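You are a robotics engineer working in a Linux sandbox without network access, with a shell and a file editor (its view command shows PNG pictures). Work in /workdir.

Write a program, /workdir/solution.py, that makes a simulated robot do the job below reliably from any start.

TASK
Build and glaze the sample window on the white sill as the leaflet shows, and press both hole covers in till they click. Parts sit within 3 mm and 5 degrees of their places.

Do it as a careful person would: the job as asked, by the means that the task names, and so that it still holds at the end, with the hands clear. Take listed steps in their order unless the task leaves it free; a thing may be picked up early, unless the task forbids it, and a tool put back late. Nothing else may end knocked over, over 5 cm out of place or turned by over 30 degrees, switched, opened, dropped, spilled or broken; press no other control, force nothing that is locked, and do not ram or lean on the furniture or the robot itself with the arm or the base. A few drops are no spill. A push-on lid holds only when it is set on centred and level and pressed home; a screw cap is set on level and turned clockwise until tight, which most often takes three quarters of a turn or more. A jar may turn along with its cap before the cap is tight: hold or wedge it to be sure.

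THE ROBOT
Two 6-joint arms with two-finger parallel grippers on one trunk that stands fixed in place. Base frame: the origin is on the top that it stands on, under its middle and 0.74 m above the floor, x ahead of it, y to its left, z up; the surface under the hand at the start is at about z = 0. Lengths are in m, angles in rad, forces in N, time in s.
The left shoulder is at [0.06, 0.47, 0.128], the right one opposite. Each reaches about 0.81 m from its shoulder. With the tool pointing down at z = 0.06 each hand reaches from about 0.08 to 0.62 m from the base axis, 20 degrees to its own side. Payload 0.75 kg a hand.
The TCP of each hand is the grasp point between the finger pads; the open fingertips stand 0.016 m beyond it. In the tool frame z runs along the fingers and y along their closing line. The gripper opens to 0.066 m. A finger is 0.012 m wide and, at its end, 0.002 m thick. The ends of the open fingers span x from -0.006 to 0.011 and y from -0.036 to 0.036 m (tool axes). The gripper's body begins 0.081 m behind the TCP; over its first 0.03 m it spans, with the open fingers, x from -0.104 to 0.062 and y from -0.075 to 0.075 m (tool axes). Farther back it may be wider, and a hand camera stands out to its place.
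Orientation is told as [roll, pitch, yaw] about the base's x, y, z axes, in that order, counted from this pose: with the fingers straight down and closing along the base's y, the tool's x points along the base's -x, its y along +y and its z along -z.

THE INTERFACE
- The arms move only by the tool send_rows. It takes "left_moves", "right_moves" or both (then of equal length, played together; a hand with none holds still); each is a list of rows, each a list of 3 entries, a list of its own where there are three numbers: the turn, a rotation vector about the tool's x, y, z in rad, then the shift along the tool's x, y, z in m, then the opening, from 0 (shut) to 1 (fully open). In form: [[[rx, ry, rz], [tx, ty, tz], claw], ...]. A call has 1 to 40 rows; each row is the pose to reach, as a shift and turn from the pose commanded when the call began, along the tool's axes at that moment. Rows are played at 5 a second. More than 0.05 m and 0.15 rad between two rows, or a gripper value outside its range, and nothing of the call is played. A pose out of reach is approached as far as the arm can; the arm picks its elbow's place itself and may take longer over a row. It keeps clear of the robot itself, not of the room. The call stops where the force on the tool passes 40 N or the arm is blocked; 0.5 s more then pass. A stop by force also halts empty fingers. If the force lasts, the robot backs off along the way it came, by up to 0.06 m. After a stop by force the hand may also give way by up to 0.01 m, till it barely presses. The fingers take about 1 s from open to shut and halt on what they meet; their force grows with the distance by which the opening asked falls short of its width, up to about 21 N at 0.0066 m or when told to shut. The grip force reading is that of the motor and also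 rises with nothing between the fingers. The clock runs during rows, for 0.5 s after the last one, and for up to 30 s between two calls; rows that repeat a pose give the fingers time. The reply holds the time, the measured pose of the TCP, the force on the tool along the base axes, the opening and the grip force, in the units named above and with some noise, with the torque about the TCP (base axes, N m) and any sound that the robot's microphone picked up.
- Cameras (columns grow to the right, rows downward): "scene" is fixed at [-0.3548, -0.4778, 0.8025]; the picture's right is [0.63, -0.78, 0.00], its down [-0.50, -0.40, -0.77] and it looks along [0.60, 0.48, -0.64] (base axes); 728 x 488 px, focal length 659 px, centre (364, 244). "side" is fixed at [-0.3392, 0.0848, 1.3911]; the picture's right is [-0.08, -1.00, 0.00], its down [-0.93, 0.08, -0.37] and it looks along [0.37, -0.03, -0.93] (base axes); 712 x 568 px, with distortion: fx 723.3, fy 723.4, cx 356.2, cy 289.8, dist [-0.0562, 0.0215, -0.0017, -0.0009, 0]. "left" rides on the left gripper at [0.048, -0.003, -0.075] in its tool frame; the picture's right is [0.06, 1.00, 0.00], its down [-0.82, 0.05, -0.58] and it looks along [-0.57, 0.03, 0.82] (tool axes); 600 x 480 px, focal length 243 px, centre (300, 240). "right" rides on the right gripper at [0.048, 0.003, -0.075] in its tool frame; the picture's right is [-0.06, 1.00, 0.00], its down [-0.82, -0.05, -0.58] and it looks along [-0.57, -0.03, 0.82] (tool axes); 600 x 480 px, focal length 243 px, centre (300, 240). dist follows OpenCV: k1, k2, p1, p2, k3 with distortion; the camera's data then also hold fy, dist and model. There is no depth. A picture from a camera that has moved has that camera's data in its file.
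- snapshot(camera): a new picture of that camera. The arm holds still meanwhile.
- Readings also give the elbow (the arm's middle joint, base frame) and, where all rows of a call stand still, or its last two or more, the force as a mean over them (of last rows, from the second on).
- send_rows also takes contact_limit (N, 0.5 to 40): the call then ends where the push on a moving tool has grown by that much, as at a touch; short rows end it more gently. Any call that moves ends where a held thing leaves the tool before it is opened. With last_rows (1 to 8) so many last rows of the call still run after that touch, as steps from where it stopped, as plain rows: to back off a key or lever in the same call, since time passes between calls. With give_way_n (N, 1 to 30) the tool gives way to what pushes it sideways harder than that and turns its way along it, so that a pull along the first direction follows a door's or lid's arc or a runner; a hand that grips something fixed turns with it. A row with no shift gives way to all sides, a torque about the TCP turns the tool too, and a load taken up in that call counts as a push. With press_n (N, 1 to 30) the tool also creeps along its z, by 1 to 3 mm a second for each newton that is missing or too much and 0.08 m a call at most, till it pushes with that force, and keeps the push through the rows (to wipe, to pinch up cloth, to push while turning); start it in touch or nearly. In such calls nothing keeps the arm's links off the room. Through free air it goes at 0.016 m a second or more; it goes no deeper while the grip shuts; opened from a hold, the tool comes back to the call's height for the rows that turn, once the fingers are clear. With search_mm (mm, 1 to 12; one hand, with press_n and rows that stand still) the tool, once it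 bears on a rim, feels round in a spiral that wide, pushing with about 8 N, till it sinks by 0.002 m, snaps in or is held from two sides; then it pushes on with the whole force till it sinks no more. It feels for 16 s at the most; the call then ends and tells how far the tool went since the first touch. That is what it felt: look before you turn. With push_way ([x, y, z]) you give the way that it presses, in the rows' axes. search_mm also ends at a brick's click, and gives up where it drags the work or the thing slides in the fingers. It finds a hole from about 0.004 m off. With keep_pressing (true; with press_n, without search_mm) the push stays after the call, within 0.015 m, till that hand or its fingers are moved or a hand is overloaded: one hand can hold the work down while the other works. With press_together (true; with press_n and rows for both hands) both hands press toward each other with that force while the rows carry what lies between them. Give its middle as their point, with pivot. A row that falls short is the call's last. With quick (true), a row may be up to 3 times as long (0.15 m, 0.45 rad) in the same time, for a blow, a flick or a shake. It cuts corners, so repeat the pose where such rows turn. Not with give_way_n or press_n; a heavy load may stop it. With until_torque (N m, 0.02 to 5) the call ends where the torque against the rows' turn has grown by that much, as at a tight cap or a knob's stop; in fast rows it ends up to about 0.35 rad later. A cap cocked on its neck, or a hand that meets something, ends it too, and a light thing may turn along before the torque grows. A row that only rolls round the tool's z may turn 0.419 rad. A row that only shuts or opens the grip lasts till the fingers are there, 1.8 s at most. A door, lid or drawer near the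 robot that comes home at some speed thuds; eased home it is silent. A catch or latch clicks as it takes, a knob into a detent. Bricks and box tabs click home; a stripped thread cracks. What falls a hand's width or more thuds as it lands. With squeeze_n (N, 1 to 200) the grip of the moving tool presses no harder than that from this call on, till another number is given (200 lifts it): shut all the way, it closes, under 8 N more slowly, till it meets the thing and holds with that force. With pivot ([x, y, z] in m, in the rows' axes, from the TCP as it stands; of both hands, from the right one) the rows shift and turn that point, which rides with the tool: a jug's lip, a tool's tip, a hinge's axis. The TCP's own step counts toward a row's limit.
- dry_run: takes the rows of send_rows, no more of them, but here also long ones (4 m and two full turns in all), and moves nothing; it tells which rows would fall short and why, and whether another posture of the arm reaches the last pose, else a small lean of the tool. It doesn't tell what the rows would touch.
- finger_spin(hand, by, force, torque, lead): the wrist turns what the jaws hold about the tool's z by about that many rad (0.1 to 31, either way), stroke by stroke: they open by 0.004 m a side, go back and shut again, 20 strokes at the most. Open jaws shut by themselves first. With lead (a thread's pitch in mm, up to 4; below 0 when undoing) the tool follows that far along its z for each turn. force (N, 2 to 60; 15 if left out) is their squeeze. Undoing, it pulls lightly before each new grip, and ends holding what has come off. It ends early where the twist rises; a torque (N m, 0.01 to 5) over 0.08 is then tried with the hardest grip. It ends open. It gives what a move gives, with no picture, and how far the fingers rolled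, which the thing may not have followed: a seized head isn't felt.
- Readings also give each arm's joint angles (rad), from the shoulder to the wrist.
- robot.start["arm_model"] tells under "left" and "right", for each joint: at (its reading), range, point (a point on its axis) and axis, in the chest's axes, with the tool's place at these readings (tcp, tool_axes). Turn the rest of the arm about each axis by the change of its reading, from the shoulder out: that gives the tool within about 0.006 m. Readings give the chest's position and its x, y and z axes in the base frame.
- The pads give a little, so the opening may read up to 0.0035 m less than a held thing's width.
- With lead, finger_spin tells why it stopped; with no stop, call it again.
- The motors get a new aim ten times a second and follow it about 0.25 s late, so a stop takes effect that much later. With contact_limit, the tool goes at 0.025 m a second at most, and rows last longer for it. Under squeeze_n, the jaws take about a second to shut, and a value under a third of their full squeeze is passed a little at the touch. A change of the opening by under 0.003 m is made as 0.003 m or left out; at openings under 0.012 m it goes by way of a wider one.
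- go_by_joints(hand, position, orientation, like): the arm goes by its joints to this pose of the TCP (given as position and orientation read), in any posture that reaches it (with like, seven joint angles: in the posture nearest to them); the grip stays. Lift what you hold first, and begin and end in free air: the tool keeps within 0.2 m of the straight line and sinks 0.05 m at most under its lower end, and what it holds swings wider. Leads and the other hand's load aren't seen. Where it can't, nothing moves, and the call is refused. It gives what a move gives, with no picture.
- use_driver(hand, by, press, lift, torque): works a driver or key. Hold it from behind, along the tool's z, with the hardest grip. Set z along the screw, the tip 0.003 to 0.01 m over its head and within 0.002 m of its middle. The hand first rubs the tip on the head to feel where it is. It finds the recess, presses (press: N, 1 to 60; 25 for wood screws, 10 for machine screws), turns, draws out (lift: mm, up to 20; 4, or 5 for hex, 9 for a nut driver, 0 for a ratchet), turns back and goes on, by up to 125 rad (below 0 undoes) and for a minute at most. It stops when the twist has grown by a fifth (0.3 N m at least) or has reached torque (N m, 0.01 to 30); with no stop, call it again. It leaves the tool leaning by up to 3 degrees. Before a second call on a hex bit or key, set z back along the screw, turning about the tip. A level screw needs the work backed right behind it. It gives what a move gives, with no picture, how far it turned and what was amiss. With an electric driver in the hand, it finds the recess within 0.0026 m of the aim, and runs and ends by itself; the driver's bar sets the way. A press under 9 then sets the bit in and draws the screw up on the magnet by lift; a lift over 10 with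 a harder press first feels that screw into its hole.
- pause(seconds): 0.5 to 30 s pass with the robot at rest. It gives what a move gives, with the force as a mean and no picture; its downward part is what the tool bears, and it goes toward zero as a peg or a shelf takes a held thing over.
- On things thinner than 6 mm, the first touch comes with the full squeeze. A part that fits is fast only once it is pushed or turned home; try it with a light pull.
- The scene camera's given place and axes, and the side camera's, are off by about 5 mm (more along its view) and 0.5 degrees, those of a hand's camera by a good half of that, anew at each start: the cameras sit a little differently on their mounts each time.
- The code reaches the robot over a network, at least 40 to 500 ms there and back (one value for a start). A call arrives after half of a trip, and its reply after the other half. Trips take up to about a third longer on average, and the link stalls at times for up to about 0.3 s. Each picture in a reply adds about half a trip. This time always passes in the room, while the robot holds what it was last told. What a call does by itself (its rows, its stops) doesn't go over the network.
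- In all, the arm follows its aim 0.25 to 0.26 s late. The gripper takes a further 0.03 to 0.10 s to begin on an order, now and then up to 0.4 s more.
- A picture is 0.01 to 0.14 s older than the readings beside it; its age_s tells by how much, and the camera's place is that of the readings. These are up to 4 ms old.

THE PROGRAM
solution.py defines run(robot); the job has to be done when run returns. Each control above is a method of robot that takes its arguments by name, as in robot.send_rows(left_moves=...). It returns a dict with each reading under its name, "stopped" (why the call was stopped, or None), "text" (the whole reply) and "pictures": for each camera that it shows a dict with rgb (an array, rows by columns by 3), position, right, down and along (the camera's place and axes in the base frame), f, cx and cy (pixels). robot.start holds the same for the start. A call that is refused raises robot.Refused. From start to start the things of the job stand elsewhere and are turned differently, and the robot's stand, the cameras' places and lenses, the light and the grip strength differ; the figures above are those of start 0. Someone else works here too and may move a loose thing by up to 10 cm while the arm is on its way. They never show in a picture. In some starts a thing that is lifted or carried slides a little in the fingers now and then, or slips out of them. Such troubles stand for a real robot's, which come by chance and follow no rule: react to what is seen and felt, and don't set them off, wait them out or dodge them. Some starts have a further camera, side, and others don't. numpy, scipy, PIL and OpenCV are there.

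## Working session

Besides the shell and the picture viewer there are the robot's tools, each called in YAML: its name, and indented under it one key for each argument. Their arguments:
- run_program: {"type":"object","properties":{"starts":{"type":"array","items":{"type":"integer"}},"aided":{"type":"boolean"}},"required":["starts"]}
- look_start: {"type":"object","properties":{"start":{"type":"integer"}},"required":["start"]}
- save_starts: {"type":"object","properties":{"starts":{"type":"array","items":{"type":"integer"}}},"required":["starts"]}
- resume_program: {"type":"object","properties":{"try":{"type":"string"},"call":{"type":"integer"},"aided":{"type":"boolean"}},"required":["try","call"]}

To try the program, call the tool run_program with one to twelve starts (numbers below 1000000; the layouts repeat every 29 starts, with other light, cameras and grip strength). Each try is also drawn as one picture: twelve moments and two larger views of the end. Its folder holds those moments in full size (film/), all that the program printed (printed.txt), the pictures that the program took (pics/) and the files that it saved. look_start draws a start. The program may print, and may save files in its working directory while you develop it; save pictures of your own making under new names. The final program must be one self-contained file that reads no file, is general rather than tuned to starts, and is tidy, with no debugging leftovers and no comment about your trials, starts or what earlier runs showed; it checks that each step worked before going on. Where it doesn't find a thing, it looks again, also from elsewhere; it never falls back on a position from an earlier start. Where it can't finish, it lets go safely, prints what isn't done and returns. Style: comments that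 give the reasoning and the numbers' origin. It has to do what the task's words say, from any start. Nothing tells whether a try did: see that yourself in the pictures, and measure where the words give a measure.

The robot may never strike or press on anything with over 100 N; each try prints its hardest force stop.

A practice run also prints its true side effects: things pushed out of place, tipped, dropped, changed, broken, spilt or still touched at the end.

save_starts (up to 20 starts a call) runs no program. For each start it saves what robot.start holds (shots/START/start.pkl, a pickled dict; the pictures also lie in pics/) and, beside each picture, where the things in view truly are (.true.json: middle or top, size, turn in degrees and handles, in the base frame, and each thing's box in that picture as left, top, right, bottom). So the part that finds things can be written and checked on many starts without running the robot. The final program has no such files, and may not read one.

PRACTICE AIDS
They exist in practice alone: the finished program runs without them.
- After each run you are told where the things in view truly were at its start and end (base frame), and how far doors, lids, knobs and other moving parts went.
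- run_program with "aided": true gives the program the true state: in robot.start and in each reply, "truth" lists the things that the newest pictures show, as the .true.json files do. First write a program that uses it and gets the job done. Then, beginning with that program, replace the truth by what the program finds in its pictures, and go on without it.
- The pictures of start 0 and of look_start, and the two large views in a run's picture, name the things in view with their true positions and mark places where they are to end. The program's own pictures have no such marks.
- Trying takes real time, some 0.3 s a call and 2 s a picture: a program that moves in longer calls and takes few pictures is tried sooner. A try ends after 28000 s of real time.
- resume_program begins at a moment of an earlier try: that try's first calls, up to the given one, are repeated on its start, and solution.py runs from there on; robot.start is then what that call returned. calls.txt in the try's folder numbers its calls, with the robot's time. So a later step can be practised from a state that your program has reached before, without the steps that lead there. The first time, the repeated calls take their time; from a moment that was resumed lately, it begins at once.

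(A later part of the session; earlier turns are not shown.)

```bash
cd /workdir && cat src/10_geom* src/20_shapes* src/30_vision*
```

```text
import functools
import itertools
import re
import types

import cv2
import numpy as np
from scipy.spatial import cKDTree
from scipy.spatial.transform import Rotation

MM = 1e-3
DEG = np.pi / 180


class Trouble(Exception):
    """A step did not work out; the text says what was seen or felt."""


class Hopeless(Exception):
    """There is no point in trying again."""


# ---------------------------------------------------------------------------
# Rigid poses: 4 x 4 matrices, singly or in stacks
# ---------------------------------------------------------------------------

def turn(axis, angle):
    """Rotation about x (0), y (1) or z (2)."""
    angle = np.asarray(angle, float)
    m = np.tile(np.eye(4), angle.shape + (1, 1))
    i, j = (axis + 1) % 3, (axis + 2) % 3
    m[..., i, i] = m[..., j, j] = np.cos(angle)
    m[..., j, i] = np.sin(angle)
    m[..., i, j] = -np.sin(angle)
    return m


def shift(x=0.0, y=0.0, z=0.0):
    offset = np.stack(np.broadcast_arrays(x, y, z), -1)
    m = np.tile(np.eye(4), offset.shape[:-1] + (1, 1))
    m[..., :3, 3] = offset
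    return m


def flat_pose(x, y, yaw):
    """A pose on the table."""
    return shift(x, y) @ turn(2, yaw)


def inverse(m):
    out = np.zeros_like(m)
    out[..., :3, :3] = np.swapaxes(m[..., :3, :3], -1, -2)
    out[..., :3, 3:] = -out[..., :3, :3] @ m[..., :3, 3:]
    out[..., 3, 3] = 1
    return out


def apply(m, points):
    """Points (n x 3) under one pose, or under each pose of a stack."""
    points = np.asarray(points, float)
    if points.ndim == 1:
        return m[..., :3, :3] @ points + m[..., :3, 3]
    return points @ np.swapaxes(m[..., :3, :3], -1, -2) + m[..., None, :3, 3]


def from_twist(v):
    """The pose for [shift, rotation vector]."""
    v = np.asarray(v, float)
    m = shift(v[..., 0], v[..., 1], v[..., 2])
    m[..., :3, :3] = Rotation.from_rotvec(v[..., 3:]).as_matrix()
    return m


def to_twist(m):
    return np.concatenate([m[..., :3, 3], Rotation.from_matrix(m[..., :3, :3]).as_rotvec()], -1)


def yaw_of(m):
    return np.arctan2(m[..., 1, 0], m[..., 0, 0])


def norm(v):
    return np.linalg.norm(v, axis=-1)


def grid(*axes):
    """All combinations of the given values, one flat array for each axis."""
    return [a.ravel() for a in np.meshgrid(*axes, indexing='ij')]


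def best_of(options, score, enough=np.inf):
    """The best option and its score; the options are worked out only till one is good enough."""
    best, most = None, -np.inf
    for option in options:
        value = score(option)
        if value > most:
            best, most = option, value
        if most >= enough:
            break
    return best, most


TOOL_DOWN = np.diag([-1.0, 1.0, -1.0, 1.0])     # the tool's axes at zero roll, pitch and yaw


# ---------------------------------------------------------------------------
# Kinematics. Lengths are those of robot.start["arm_model"]; the six joints are
# base, shoulder, elbow, forearm roll, wrist pitch and tool roll.
# ---------------------------------------------------------------------------

UPPER_ARM = (0.06, 0.0, 0.3)
FOREARM = 0.3
HAND_LENGTH = 0.1997        # wrist centre to TCP
# The model's joint ranges less a margin for the offsets that calibration finds. The elbow
# also stays 0.25 rad short of straight and the wrist 0.25 rad off its singular line, and the
# shoulder does not lean so far back that the arm folds onto its own foot.
JOINT_LOW = np.array([-2.9, -0.9, 0.45, -2.0, 0.25, -2.93])
JOINT_HIGH = np.array([2.9, 1.17, 2.85, 2.0, 2.12, 2.93])


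def arm_frames(shoulder, q):
    """The frames at the elbow and at the wrist centre, and the tool's pose."""
    q = np.asarray(q, float)
    elbow = shift(*shoulder) @ turn(2, q[..., 0]) @ turn(1, q[..., 1]) @ shift(*UPPER_ARM)
    wrist = elbow @ turn(1, q[..., 2]) @ shift(z=FOREARM)
    hand = wrist @ turn(2, q[..., 3]) @ turn(1, q[..., 4]) @ turn(2, q[..., 5])
    return elbow, wrist, hand @ shift(z=HAND_LENGTH)


def forward(shoulder, q):
    return arm_frames(shoulder, q)[2]


def solve_joints(shoulder, tool):
    """Elbow-up joint angles for tool poses; NaN where the wrist is out of reach."""
    wrist = tool[..., :3, 3] - tool[..., :3, 2] * HAND_LENGTH - shoulder
    upper, crank = norm(UPPER_ARM), np.arctan2(UPPER_ARM[0], UPPER_ARM[2])
    cosine = ((wrist ** 2).sum(-1) - upper ** 2 - FOREARM ** 2) / (2 * upper * FOREARM)
    bend = np.arccos(np.where(np.abs(cosine) <= 1, cosine, np.nan))
    base = np.arctan2(wrist[..., 1], wrist[..., 0])
    lean = (np.arctan2(norm(wrist[..., :2]), wrist[..., 2]) - crank
            - np.arctan2(FOREARM * np.sin(bend), upper + FOREARM * np.cos(bend)))
    m = turn(1, -(lean + bend + crank)) @ turn(2, -base) @ tool
    return np.stack([base, lean, bend + crank, np.arctan2(m[..., 1, 2], m[..., 0, 2]),
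                     np.arccos(np.clip(m[..., 2, 2], -1, 1)),
                     np.arctan2(m[..., 2, 1], -m[..., 2, 0])], -1)


def in_range(q):
    return ((q >= JOINT_LOW) & (q <= JOINT_HIGH)).all(-1)


# ---------------------------------------------------------------------------
# Shapes. All sizes are in mm and were measured by fitting these models to
# close pictures from the hand cameras. A shape stands on its own z = 0.
# ---------------------------------------------------------------------------

TABLE, RED, WOOD, BLUE, WHITE, GREY, BLACK, PLAIN, NOT_TABLE = range(9)      # colour classes


def ring(points):
    return [(points[i], points[(i + 1) % len(points)]) for i in range(len(points))]


def rectangle(x0, x1, y0, y1, z):
    return ring([(x0, y0, z), (x1, y0, z), (x1, y1, z), (x0, y1, z)])


def uprights(x0, x1, y0, y1, z0, z1):
    return [((x, y, z0), (x, y, z1)) for x in (x0, x1) for y in (y0, y1)]


def circle(x, y, z, radius, corners=20):
    return [(x + radius * np.cos(a), y + radius * np.sin(a), z)
            for a in np.arange(corners) * 2 * np.pi / corners]


def box(x0, x1, y0, y1, z0, z1):
    return [sorted((x0, x1)), sorted((y0, y1)), sorted((z0, z1))]


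def box_edges(x0, x1, y0, y1, z0, z1):
    return (rectangle(x0, x1, y0, y1, z0) + rectangle(x0, x1, y0, y1, z1)
            + uprights(x0, x1, y0, y1, z0, z1))


def patch(colour, xs, ys, zs):
    """Points that should show in the given colour."""
    return [(x, y, z, colour) for x, y, z in itertools.product(xs, ys, zs)]


class Shape:
    """edges: what the fine fit looks for; solids: boxes that hide edges; marks: coloured
    points for the coarse search; bulk: boxes that the hands keep off; bodies: corner sets of
    round pieces, whose outline depends on the view."""

    def __init__(self, name, edges, solids, marks, bulk=None, bodies=(), spacing=0.009):
        self.name = name
        self.edges = np.array(edges, float).reshape(-1, 2, 3) * MM
        self.solids = np.array(solids, float).reshape(-1, 3, 2) * MM
        self.marks = np.array([m[:3] for m in marks], float) * MM
        self.colours = np.array([m[3] for m in marks], int)
        self.bodies = [np.array(b, float) * MM for b in bodies]
        if bulk is None:
            self.bulk = np.stack([self.solids[..., 0].min(0), self.solids[..., 1].max(0)], -1)[None]
        else:
            self.bulk = np.array(bulk, float) * MM
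        self.low, self.high = self.bulk[..., 0].min(0), self.bulk[..., 1].max(0)
        self.middle = (self.low + self.high) / 2
        self.corners = np.array(list(itertools.product(*zip(self.low, self.high))))
        self.skin = np.vstack([box_skin(b, spacing) for b in self.bulk])


def box_skin(bounds, spacing):
    """Points on the faces of a box, close enough that no finger passes between them."""
    axes = [np.linspace(a, b, int(np.ceil((b - a) / spacing)) + 1) for a, b in bounds]
    points = np.stack(grid(*axes), -1)
    return points[((points == bounds[:, 0]) | (points == bounds[:, 1])).any(1)]


# The sill's frame: x across it, y along it. Heights count from the table.
BOARD_TOP, SILL_TOP = 12.0, 40.2
SOCKET_Y, RECESS_Y = 178.2, (-126.1, -52.05, 52.05, 126.1)
SOCKET_DEPTH, RECESS_DEPTH = 20.0, 5.0


def make_jig():
    """The white sill, clamped on its wooden board."""
    top, rail_top, clamp_top = SILL_TOP, SILL_TOP + 7.9, BOARD_TOP + 11.6
    edges = (rectangle(-45, 45, -215, 215, BOARD_TOP) + rectangle(-18, 18, -190, 190, BOARD_TOP)
             + uprights(-18, 18, -190, 190, BOARD_TOP, top))
    bulk = [box(-45, 45, -215, 215, 0, BOARD_TOP), box(-18, 18, -190, 190, BOARD_TOP, top)]
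    solids = list(bulk)
    marks = (patch(WHITE, (-14, 0, 14), (-155, -95, -83, -25, 25, 83, 95, 155), [top])
             + patch(WOOD, (-40, -27, 27, 40), (-195, -90, -30, 30, 90, 195), [BOARD_TOP])
             + patch(WOOD, (-20, 0, 20), (-209, -200, 200, 209), [BOARD_TOP])
             + patch(TABLE, (-52, 52), range(-200, 201, 50), [0])
             + patch(TABLE, (-30, -10, 10, 30), (-223, 223), [0]))
    for y in (-SOCKET_Y, 0, SOCKET_Y):
        edges += rectangle(-14.2, 14.2, y - 8.2, y + 8.2, top)
    for y in RECESS_Y:
        edges += rectangle(-11.5, 11.5, y - 13.4, y + 13.4, top)
    for end in (-1, 1):
        edges.append(((-18, end * 190, top), (18, end * 190, top)))
        near, far = end * 22.65, end * 155.4
        for side in (-1, 1):
            outer, inner = side * 18, side * 14.65
            rail = (outer, inner, near, far)
            clamp = (outer, side * 37.9, end * 115.9, end * 164.9, BOARD_TOP, clamp_top)
            edges += rectangle(*rail, rail_top) + uprights(*rail, top, rail_top) + box_edges(*clamp)
            edges += [((inner, near, top), (inner, far, top)), ((outer, 0, top), (outer, near, top)),
                      ((outer, far, top), (outer, end * 190, top))]
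            solids += [box(*rail, top - 1, rail_top), box(*clamp)]
            bulk += [box(*rail, top, rail_top), box(*clamp)]
        marks += patch(RED, (-34, -28, -22), end * np.linspace(120, 161, 5), [clamp_top])
    return Shape('sill', edges, solids, marks, bulk)


def make_spigot():
    """16 x 28 x 46, with both ends chamfered."""
    edges = box_edges(-8, 8, -14, 14, 3.3, 42.7)
    for z, shoulder in ((0, 3.3), (46, 42.7)):
        edges += rectangle(-6, 6, -12, 12, z)
        edges += [((8 * i, 14 * j, shoulder), (6 * i, 12 * j, z)) for i in (-1, 1) for j in (-1, 1)]
    solids = [box(-8, 8, -14, 14, 3.3, 42.7), box(-6, 6, -12, 12, 0, 46)]
    return Shape('spigot', edges, solids, patch(GREY, (-5.5, 5.5), (-11, 0, 11), (4, 17, 30, 43)))


def make_block():
    """A setting block: 26 along its groove (x), 22 wide, 18 high."""
    half = [(11, 2), (11, 18), (6.9, 18), (3.75, 11.6), (3.75, 7.7)]
    profile = half + [(-y, z) for y, z in reversed(half)]
    edges = [((-13, y, z), (13, y, z)) for y, z in profile]
    for x in (-13, 13):
        edges += ring([(x, y, z) for y, z in profile])
    solids = [box(-13, 13, -11, 11, 2, 7.7), box(-11, 11, -9, 9, 0, 3)]
    for side in (-1, 1):
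        solids += [box(-13, 13, side * 11, side * 6.9, 2, 18), box(-13, 13, side * 11, side * 3.75, 2, 11.6)]
    return Shape('setting block', edges, solids, patch(BLUE, (-11, 0, 11), (-9, 9), (3, 9, 16)))


POST_HEIGHT = 104.0


def make_post(name, grooves):
    """A tube, 23.8 x 36 outside, with a glazing groove toward each side of x in grooves."""
    h, wall, lip = POST_HEIGHT, 11.9, 20.6
    back = -lip if -1 in grooves else -wall
    edges = rectangle(-8.2, 8.2, -14.2, 14.2, h) + rectangle(-8.2, 8.2, -14.2, 14.2, 0)
    solids = []
    for side in (-1, 1):
        y = side * 18
        edges += ring([(back, y, 0), (lip, y, 0), (lip, y, h), (back, y, h)])
        solids += [box(side * 8.2, side * wall, -18, 18, 0, h), box(-wall, wall, side * 14.2, y, 0, h)]
        if side not in grooves:
            edges += [((side * wall, -18, z), (side * wall, 18, z)) for z in (0, h)]
            continue
        inner, outer = side * wall, side * lip
        edges += [((inner, -6.9, h), (inner, 6.9, h)), ((inner, -3.8, 0), (inner, 3.8, 0))]
        for s in (-1, 1):
            face = [(s * 18, h), (s * 6.9, h), (s * 3.8, h - 6), (s * 3.8, 0), (s * 18, 0)]
            edges += ring([(outer, *p) for p in face])[:-1]
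            edges += [((inner, *p), (outer, *p)) for p in face[1:4]]
            solids += [box(side * 8.2, outer, s * 6.9, s * 18, 0, h),
                       box(side * 8.2, outer, s * 3.8, s * 18, 0, h - 6)]
    marks = patch(PLAIN, (back + 3, lip - 3), (-15, 15), np.linspace(4, h - 3, 7))
    return Shape(name, edges, solids, marks)


PANE_HEIGHT = 98.0


def make_pane(name):
    size = (-75.4, 75.4, -2.75, 2.75, 0, PANE_HEIGHT)
    return Shape(name, box_edges(*size), [box(*size)], patch(BLUE, range(-70, 71, 20), [0], (40, 65, 93)))


RAIL_TOP, RAIL_SHOULDER, HOLE_X = 37.0, 15.0, 178.0


def make_rail():
    size = (-190, 190, -18, 18, RAIL_SHOULDER, RAIL_TOP)
    edges = rectangle(*size[:4], RAIL_TOP) + uprights(*size)
    solids = [box(*size)]
    for x in (-SOCKET_Y, 0, SOCKET_Y):
        peg = (x - 8, x + 8, -14, 14, 5, RAIL_SHOULDER)
        edges += uprights(*peg) + rectangle(*peg[:5]) + rectangle(x - 5, x + 5, -11, 11, 0)
        solids += [box(*peg), box(x - 5, x + 5, -11, 11, 0, 5)]
    for end in (-1, 1):
        edges += ring(circle(end * HOLE_X, 0, RAIL_TOP, 6.35, 12))
        edges.append(((end * 190, -18, RAIL_SHOULDER), (end * 190, 18, RAIL_SHOULDER)))
        for side in (-18, 18):
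            lip = [(0, RAIL_SHOULDER), (23, RAIL_SHOULDER), (23, 7), (155, 7), (155, RAIL_SHOULDER),
                   (190, RAIL_SHOULDER)]
            edges += ring([(end * x, side, z) for x, z in lip])[:-1]
            solids.append(box(end * 23, end * 155, side, side * 0.22, 7, RAIL_SHOULDER + 1))
    marks = (patch(WHITE, np.linspace(-160, 160, 9), (-14, 14), [RAIL_TOP])
             + patch(WHITE, (-186, 186), (-14, -10, 10, 14), [RAIL_TOP])
             + patch(TABLE, (-198, 198), (-12, 0, 12), [RAIL_TOP]))
    return Shape('head rail', edges, solids, marks)


COVER_STEM, COVER_TOP = 8.0, 16.0


def make_cover():
    head = circle(0, 0, COVER_TOP, 9.6) + circle(0, 0, 15, 10.5) + circle(0, 0, COVER_STEM, 10.5)
    stem = circle(0, 0, COVER_STEM, 6.1) + circle(0, 0, 3, 6.1) + circle(0, 0, 0, 5.3)
    return Shape('hole cover', [], [box(-7, 7, -7, 7, 9, 15)], patch(BLACK, (-6, 0, 6), (-6, 0, 6), (9, 15)),
                 [box(-10.5, 10.5, -10.5, 10.5, 0, COVER_TOP)], [head, stem])


RACK_SLOT_X, RACK_FLOOR = 30.0, 6.0


def make_rack():
    """The wooden block whose two slots run along y."""
    size = (-50, 50, -60, 60, 0, 30)
    # The panes tint most of the wood, so the outline on the table has to tell where it is.
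    marks = (patch(WOOD, (-44, 0, 44), (-45, 0, 45), [28]) + patch(NOT_TABLE, (-46, -12, 12, 46), (-56, 56), [2])
             + patch(NOT_TABLE, (-46, 46), (-20, 20), [2])
             + patch(TABLE, (-55, 55), (-50, 0, 50), [0]) + patch(TABLE, (-12, 0, 12), (-65, 65), [0]))
    return Shape('rack', box_edges(*size), [box(*size)], marks)


def make_tray():
    """The small wooden plate with two holes. It takes no part in the job, but is in the way."""
< truncated lines 368-427 >
...0, 1)


def given_pose(picture):
    axes = np.array([picture['right'], picture['down'], picture['along']], float).T
    pose = shift(*picture['position'])
    pose[:3, :3] = Rotation.from_matrix(axes).as_matrix()
    return pose


class View:
    """One picture, as a pinhole camera would have taken it."""

    def __init__(self, picture, arm=None):
        self.rgb = np.ascontiguousarray(picture['rgb'], np.uint8)
        self.focal = picture['f']
        self.centre = np.array([picture['cx'], picture['cy']]) - 0.5    # pixel i spans i .. i + 1
        if picture.get('dist') is not None:
            lens = np.array([[self.focal, 0, self.centre[0]], [0, self.focal, self.centre[1]], [0, 0, 1]])
            self.rgb = cv2.undistort(self.rgb, lens, np.asarray(picture['dist'], float))
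        self.size = np.array(self.rgb.shape[1::-1])
        self.given = given_pose(picture)
        self.arm = arm
        self.blockers = []      # what blocks this picture alone, as (shape, pose)
        self.free = np.pad(np.ones(self.size[::-1] - 8, bool), 4)       # pixels that show the room
        if arm is not None:
            self.joints, self.gap = arm.joints_for_camera(self.given), arm.gap
            self.mask_fingers()

    @property
    def pose(self):
        """Where the camera was, by the arm's present calibration."""
        if self.arm is None:
            return self.given
        return forward(self.arm.shoulder, self.joints + self.arm.offsets) @ self.arm.mount

    def project(self, points):
        """Pixels for points in the camera's frame."""
        return points[..., :2] / np.maximum(points[..., 2:], 1e-3) * self.focal + self.centre

    def pixels(self, points):
        """Rows, columns and whether the picture shows the room there."""
        uv = np.clip(self.project(points), 0, self.size - 1).round().astype(int)
        rows, columns = uv[..., 1], uv[..., 0]
        return rows, columns, self.free[rows, columns] & (points[..., 2] > 0.02)

    def mask_fingers(self):
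        mask = np.pad(np.zeros(self.size[::-1] - 2, np.uint8), 1, constant_values=1)
        for side in (-1, 1):
            near, far, inner, outer = finger_corners(self.gap, side)
            outline = [outer + [0, side * 0.15, 0], outer, near, far, inner]
            uv = self.project(apply(inverse(self.arm.mount), outline))
            uv[-1] = uv[-2] + (uv[-1] - uv[-2]) * 2     # the inner edge runs on out of the picture
            cv2.fillPoly(mask, [np.vstack([uv, [uv[0, 0], uv[-1, 1]]]).round().astype(np.int32)], 1)
        mask[-25:] = 1      # the gripper's body may show along the lower border
        self.free = cv2.dilate(mask, np.ones((7, 7), np.uint8)) == 0

    def tone(self):
        """Near-logarithmic brightness, so that edges count alike in light and shade."""
        return np.log(self.rgb.astype(np.float32) + 25) * 100

    def classes(self):
        """How well each pixel fits each colour class, 0 to 255.

        Colours are log ratios to the green table, which takes out the camera's cast: neutral
        grey then reads -0.40 (green over red) and -0.21 (green over blue), and the table
        scatters by a fifth of that."""
        light = np.log(cv2.GaussianBlur(self.rgb.astype(np.float32), (0, 0), 0.7) + 4)
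        colour = np.stack([light[..., 1] - light[..., 0], light[..., 1] - light[..., 2], light[..., 1]], -1)
        rows, columns, seen = self.pixels(apply(inverse(self.pose), TABLE_POINTS))
        samples = colour[rows[seen], columns[seen]]
        samples = samples[(np.abs(samples - TABLE_COLOUR) < [0.22, 0.2, 1.0]).all(1)]
        table = np.median(samples, 0) if len(samples) > 25 else TABLE_COLOUR
        green, yellow, bright = np.moveaxis(colour - table.astype(np.float32), -1, 0)
        greyness = -(0.40 * green + 0.21 * yellow) / 0.204
        tint = 0.886 * yellow - 0.465 * green       # across that line: toward red, or below 0 toward blue
        plain = ramp(greyness, 0.25, 0.45) * ramp(greyness, 1.6, 1.3) * ramp(np.abs(tint - 0.03), 0.2, 0.13)
        maps = [None] * 9
        maps[TABLE] = ramp(greyness, 0.4, 0.22) * ramp(np.abs(tint), 0.16, 0.1)
        maps[RED] = ramp(green, -0.9, -1.1)
        maps[WOOD] = ramp(green, -0.42, -0.52) * ramp(green, -1.1, -0.9) * ramp(yellow, -0.02, 0.08)
        maps[BLUE] = ramp(yellow, -0.3, -0.44) * ramp(green, -0.32, -0.17)
        maps[WHITE] = plain * ramp(bright, -0.3, 0.1)
        maps[GREY] = plain * ramp(bright, -1.3, -1.0)
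        maps[BLACK] = plain * ramp(bright, 0.0, -0.3)
        maps[PLAIN], maps[NOT_TABLE] = plain, 1 - maps[TABLE]
        return (np.array(maps) * 255).astype(np.uint8)


def hidden(points, eye, boxes, shrink=0.15 * MM):
    """Whether the line from each point to the eye passes through one of the boxes."""
    way = eye - points
    way = np.where(np.abs(way) < 1e-9, 1e-9, way)[:, None]
    a = (boxes[None, :, :, 0] + shrink - points[:, None]) / way
    b = (boxes[None, :, :, 1] - shrink - points[:, None]) / way
    enter, leave = np.minimum(a, b).max(2), np.maximum(a, b).min(2)
    return ((leave > enter) & (leave > 0) & (enter < 1)).any(1)


def blocked(points, eye, blockers):
    """Whether other things, given as (shape, pose), stand between the points and the eye."""
    out = np.zeros(len(points), bool)
    for shape, pose in blockers:
        back = inverse(pose)
        out |= hidden(apply(back, points), apply(back, eye), shape.bulk, -0.5 * MM)
    return out


def colour_score(view, shape, poses, keep=slice(None)):
    """For poses in the camera's frame: the share of marks in the right colour less the share
    in a wrong one. Marks that can't be seen count for nothing."""
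    rows, columns, seen = view.pixels(apply(poses, shape.marks[keep]))
    return (seen * (view.classes[shape.colours[keep], rows, columns] / 127.5 - 1)).mean(-1)


def climb(score, start, spread, rounds=7, count=250):
    """Maximise a rough score by sampling ever closer round the best tenth of the samples."""
    random = np.random.default_rng(0)
    middle, spread = np.array(start, float), np.array(spread, float)
    for _ in range(rounds):
        tries = middle + spread * random.standard_normal((count, len(middle)))
        tries[0] = middle
        best = tries[np.argsort(-score(tries))[:count // 10]]
        middle, spread = best.mean(0), 0.75 * best.std(0) + 0.25 * spread
    return middle, float(score(middle[None])[0])


# ---------------------------------------------------------------------------
# Fitting a shape's edges to pictures
# ---------------------------------------------------------------------------

def outline_edges(view, shape, pose):
    """The shape's own edges, and the outlines that its round pieces have in this view."""
    edges, earlier = [shape.edges], []
    for body in shape.bodies:
        uv = view.project(apply(pose, body)).astype(np.float32)
        hull = cv2.convexHull(uv, returnPoints=False)[:, 0]
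        pairs = np.stack([hull, np.roll(hull, -1)], 1)
        keep = [all(cv2.pointPolygonTest(other, tuple(map(float, uv[pair].mean(0))), True) < -0.5
                    for other in earlier) for pair in pairs]
        edges.append(body[pairs[keep]])
        earlier.append(uv[hull])
    return np.concatenate(edges)


def edge_samples(view, camera, shape, pose, blockers=(), spacing=4.0):
    """Visible points on the shape's edges, with their pixels and the edges' normals there."""
    seen_as = inverse(camera) @ pose
    edges = outline_edges(view, shape, seen_as)
    way = edges[:, 1] - edges[:, 0]
    ends = [np.clip(view.project(apply(seen_as, edges[:, i])), -300, 900) for i in (0, 1)]
    counts = np.maximum((norm(ends[1] - ends[0]) / spacing).round().astype(int), 1)
    edge = np.repeat(np.arange(len(edges)), counts)
    along = (np.arange(len(edge)) - np.repeat(np.cumsum(counts) - counts, counts) + 0.5) / counts[edge]
    points, way = edges[edge, 0] + along[:, None] * way[edge], way[edge]
    keep = view.pixels(apply(seen_as, points))[2]
    points, way = points[keep], way[keep]
    keep = ~hidden(points, inverse(seen_as)[:3, 3], shape.solids)
    points, way = points[keep], way[keep]
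    keep = ~blocked(apply(pose, points), camera[:3, 3], [*blockers, *view.blockers])
    points, way = points[keep], way[keep]
    uv = view.project(apply(seen_as, points))
    step = view.project(apply(seen_as, points + 1e-3 * way)) - uv
    return points, uv, np.stack([-step[:, 1], step[:, 0]], 1) / (norm(step)[:, None] + 1e-12)


def cross_sections(tone, uv, normals, reach):
    """The picture's slope across each edge, in half pixels from -reach to reach."""
    steps = np.arange(-reach - 1, reach + 1.01, 0.5)
    tangents = normals[:, ::-1] * [1, -1]
    section = 0
    for aside in (-1.5, -0.5, 0.5, 1.5):
        at = (uv[:, None] + steps[:, None] * normals[:, None] + aside * tangents[:, None]).astype(np.float32)
        section = section + cv2.remap(tone, at[..., 0], at[..., 1], cv2.INTER_CUBIC,
                                      borderMode=cv2.BORDER_REPLICATE) / 4
    return steps[1:-1], section[:, 2:] - section[:, :-2]


def best_peak(steps, slope, reach):
    """Offset and strength of the strongest slope, with nearer ones preferred."""
    inner = slope[:, 1:-1]
    peak = (inner >= slope[:, :-2]) & (inner > slope[:, 2:]) & (inner > 3)      # 3: above the grain
    merit = np.where(peak, np.sqrt(np.abs(inner)) * np.exp(-0.5 * (steps[1:-1] / (0.7 * reach)) ** 2), 0)
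    i, j = np.arange(len(slope)), merit.argmax(1) + 1
    a, b, c = slope[i, j - 1], slope[i, j], slope[i, j + 1]
    offset = steps[j] + np.clip(0.25 * (a - c) / np.minimum(a - 2 * b + c, -1e-6), -0.5, 0.5)
    return offset, np.where(merit.max(1) > 0, b, 0)


def twist_jacobian(view, frame, points, normals):
    """Pixels along the normals for a twist about frame (its pose in the camera's frame)."""
    depth = points[:, 2:]
    pull = np.hstack([normals / depth, -(normals * points[:, :2]).sum(1)[:, None] / depth ** 2]) * view.focal
    return np.hstack([pull @ frame[:3, :3], np.cross(points - frame[:3, 3], pull) @ frame[:3, :3]])


class Fit:
    """pose; information about a twist in the fit's frame; support: the share of the visible
    edge that was found; found: how many samples that is."""

    def __init__(self, pose, information, support, found):
        self.pose, self.information, self.support, self.found = pose, information, support, found
        self.merit = support * min(found / 14, 1)       # a few samples prove nothing
        self.gain = found - 0.35 * found / max(support, 0.01)      # beyond what chance would find


def fit_edges(shape, pose, sights, frame, sigma, reaches=(6, 4, 3, 2), blockers=()):
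    """Move the pose till the shape's edges lie on the pictures' edges.

    sights are (view, camera pose). The pose is expected to be right to sigma, as a twist about
    frame. Each round searches reach pixels to both sides of every edge."""
    prior = np.diag(1 / np.asarray(sigma, float) ** 2)
    held, twist = inverse(frame) @ pose, np.zeros(6)
    for reach in reaches:
        matches = []
        for view, camera in sights:
            points, uv, normals = edge_samples(view, camera, shape, pose, blockers)
            if len(points):
                steps, slope = cross_sections(view.tone, uv, normals, reach)
                offset, strength = best_peak(steps, np.sqrt((slope ** 2).mean(2)), reach)
                matches.append((view, inverse(camera), points, uv + offset[:, None] * normals, normals, strength))
        if not matches:
            return Fit(pose, np.zeros((6, 6)), 0.0, 0.0)
        strength = np.concatenate([m[5] for m in matches])
        for _ in range(4):
            moved = frame @ shift(*twist[:3])
            jacobian, misses = [], []
            for view, back, points, goal, normals, _ in matches:
                seen = apply(back @ pose, points)
                jacobian.append(twist_jacobian(view, back @ moved, seen, normals))
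                misses.append(((view.project(seen) - goal) * normals).sum(1))
            jacobian, misses = np.vstack(jacobian), np.concatenate(misses)
            # Neighbouring samples err alike, so each counts as if it were good to reach / 2 pixels.
            weight = np.minimum(strength / 12, 1) / (1 + (4 * misses / reach) ** 2) * (2 / reach) ** 2
            information = jacobian.T @ (jacobian * weight[:, None])
            twist = twist - np.linalg.solve(information + prior, jacobian.T @ (weight * misses) + prior @ twist)
            pose = frame @ from_twist(twist) @ held
    hits = np.minimum(strength / 8, 1) * np.exp(-0.5 * (misses / 0.7) ** 2)
    return Fit(pose, information, float(hits.mean()), float(hits.sum()))


def best_fit(fits, enough=1.0):
    return best_of(fits, lambda fit: fit.merit, enough)[0]


def fit_mount(view, mount):
    """The camera's true place on the hand, from where the dark, open fingers show."""
    edges = []
    for side in (-1, 1):
        near, far, inner, outer = finger_corners(view.gap, side)
        # Each edge runs so that its normal points away from the finger.
        edges += [pair[::side] for pair in ((near, far), (far, inner), (outer, near))]
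    points = np.vstack([np.linspace(a, b, int(norm(b - a) / MM) + 2)[1:-1] for a, b in edges])
    ways = np.vstack([np.tile(b - a, (int(norm(b - a) / MM), 1)) for a, b in edges])
    tone = view.tone.mean(2)
    # For the wide search the brightness is capped, which leaves the fingers' outline as the
    # only strong edge.
    capped = np.minimum(tone, np.median(tone[~view.free]) + 55)
    prior = np.diag(1 / np.array([2.5 * MM] * 3 + [0.004] * 3) ** 2)    # the stated mounting errors
    twist = np.zeros(6)
    for reach in (20, 14, 10, 6, 4, 3, 2, 2):
        back = from_twist(twist) @ inverse(mount)
        uv = view.project(apply(back, points))
        step = view.project(apply(back, points + 1e-3 * ways)) - uv
        normals = np.stack([-step[:, 1], step[:, 0]], 1) / norm(step)[:, None]
        sections = cross_sections(capped if reach > 3 else tone, uv, normals, reach)
        offset, strength = best_peak(*sections, 10 * reach)
        strength = strength * ((uv > 3) & (uv < view.size - 4)).all(1)
        goal = uv + offset[:, None] * normals
        for _ in range(3):
            seen = apply(from_twist(twist) @ inverse(mount), points)
            misses = ((view.project(seen) - goal) * normals).sum(1)
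            jacobian = twist_jacobian(view, np.eye(4), seen, normals)
            weight = np.minimum(strength / 12, 1) / (1 + (4 * misses / reach) ** 2) * (2 / reach) ** 2
            information = jacobian.T @ (jacobian * weight[:, None])
            twist = twist - np.linalg.solve(information + prior, jacobian.T @ (weight * misses) + prior @ twist)
    hits = (strength > 6) & (np.abs(misses) < 0.7)
    return Fit(mount @ inverse(from_twist(twist)), information / 10 + prior, hits.mean(), hits.sum())
```

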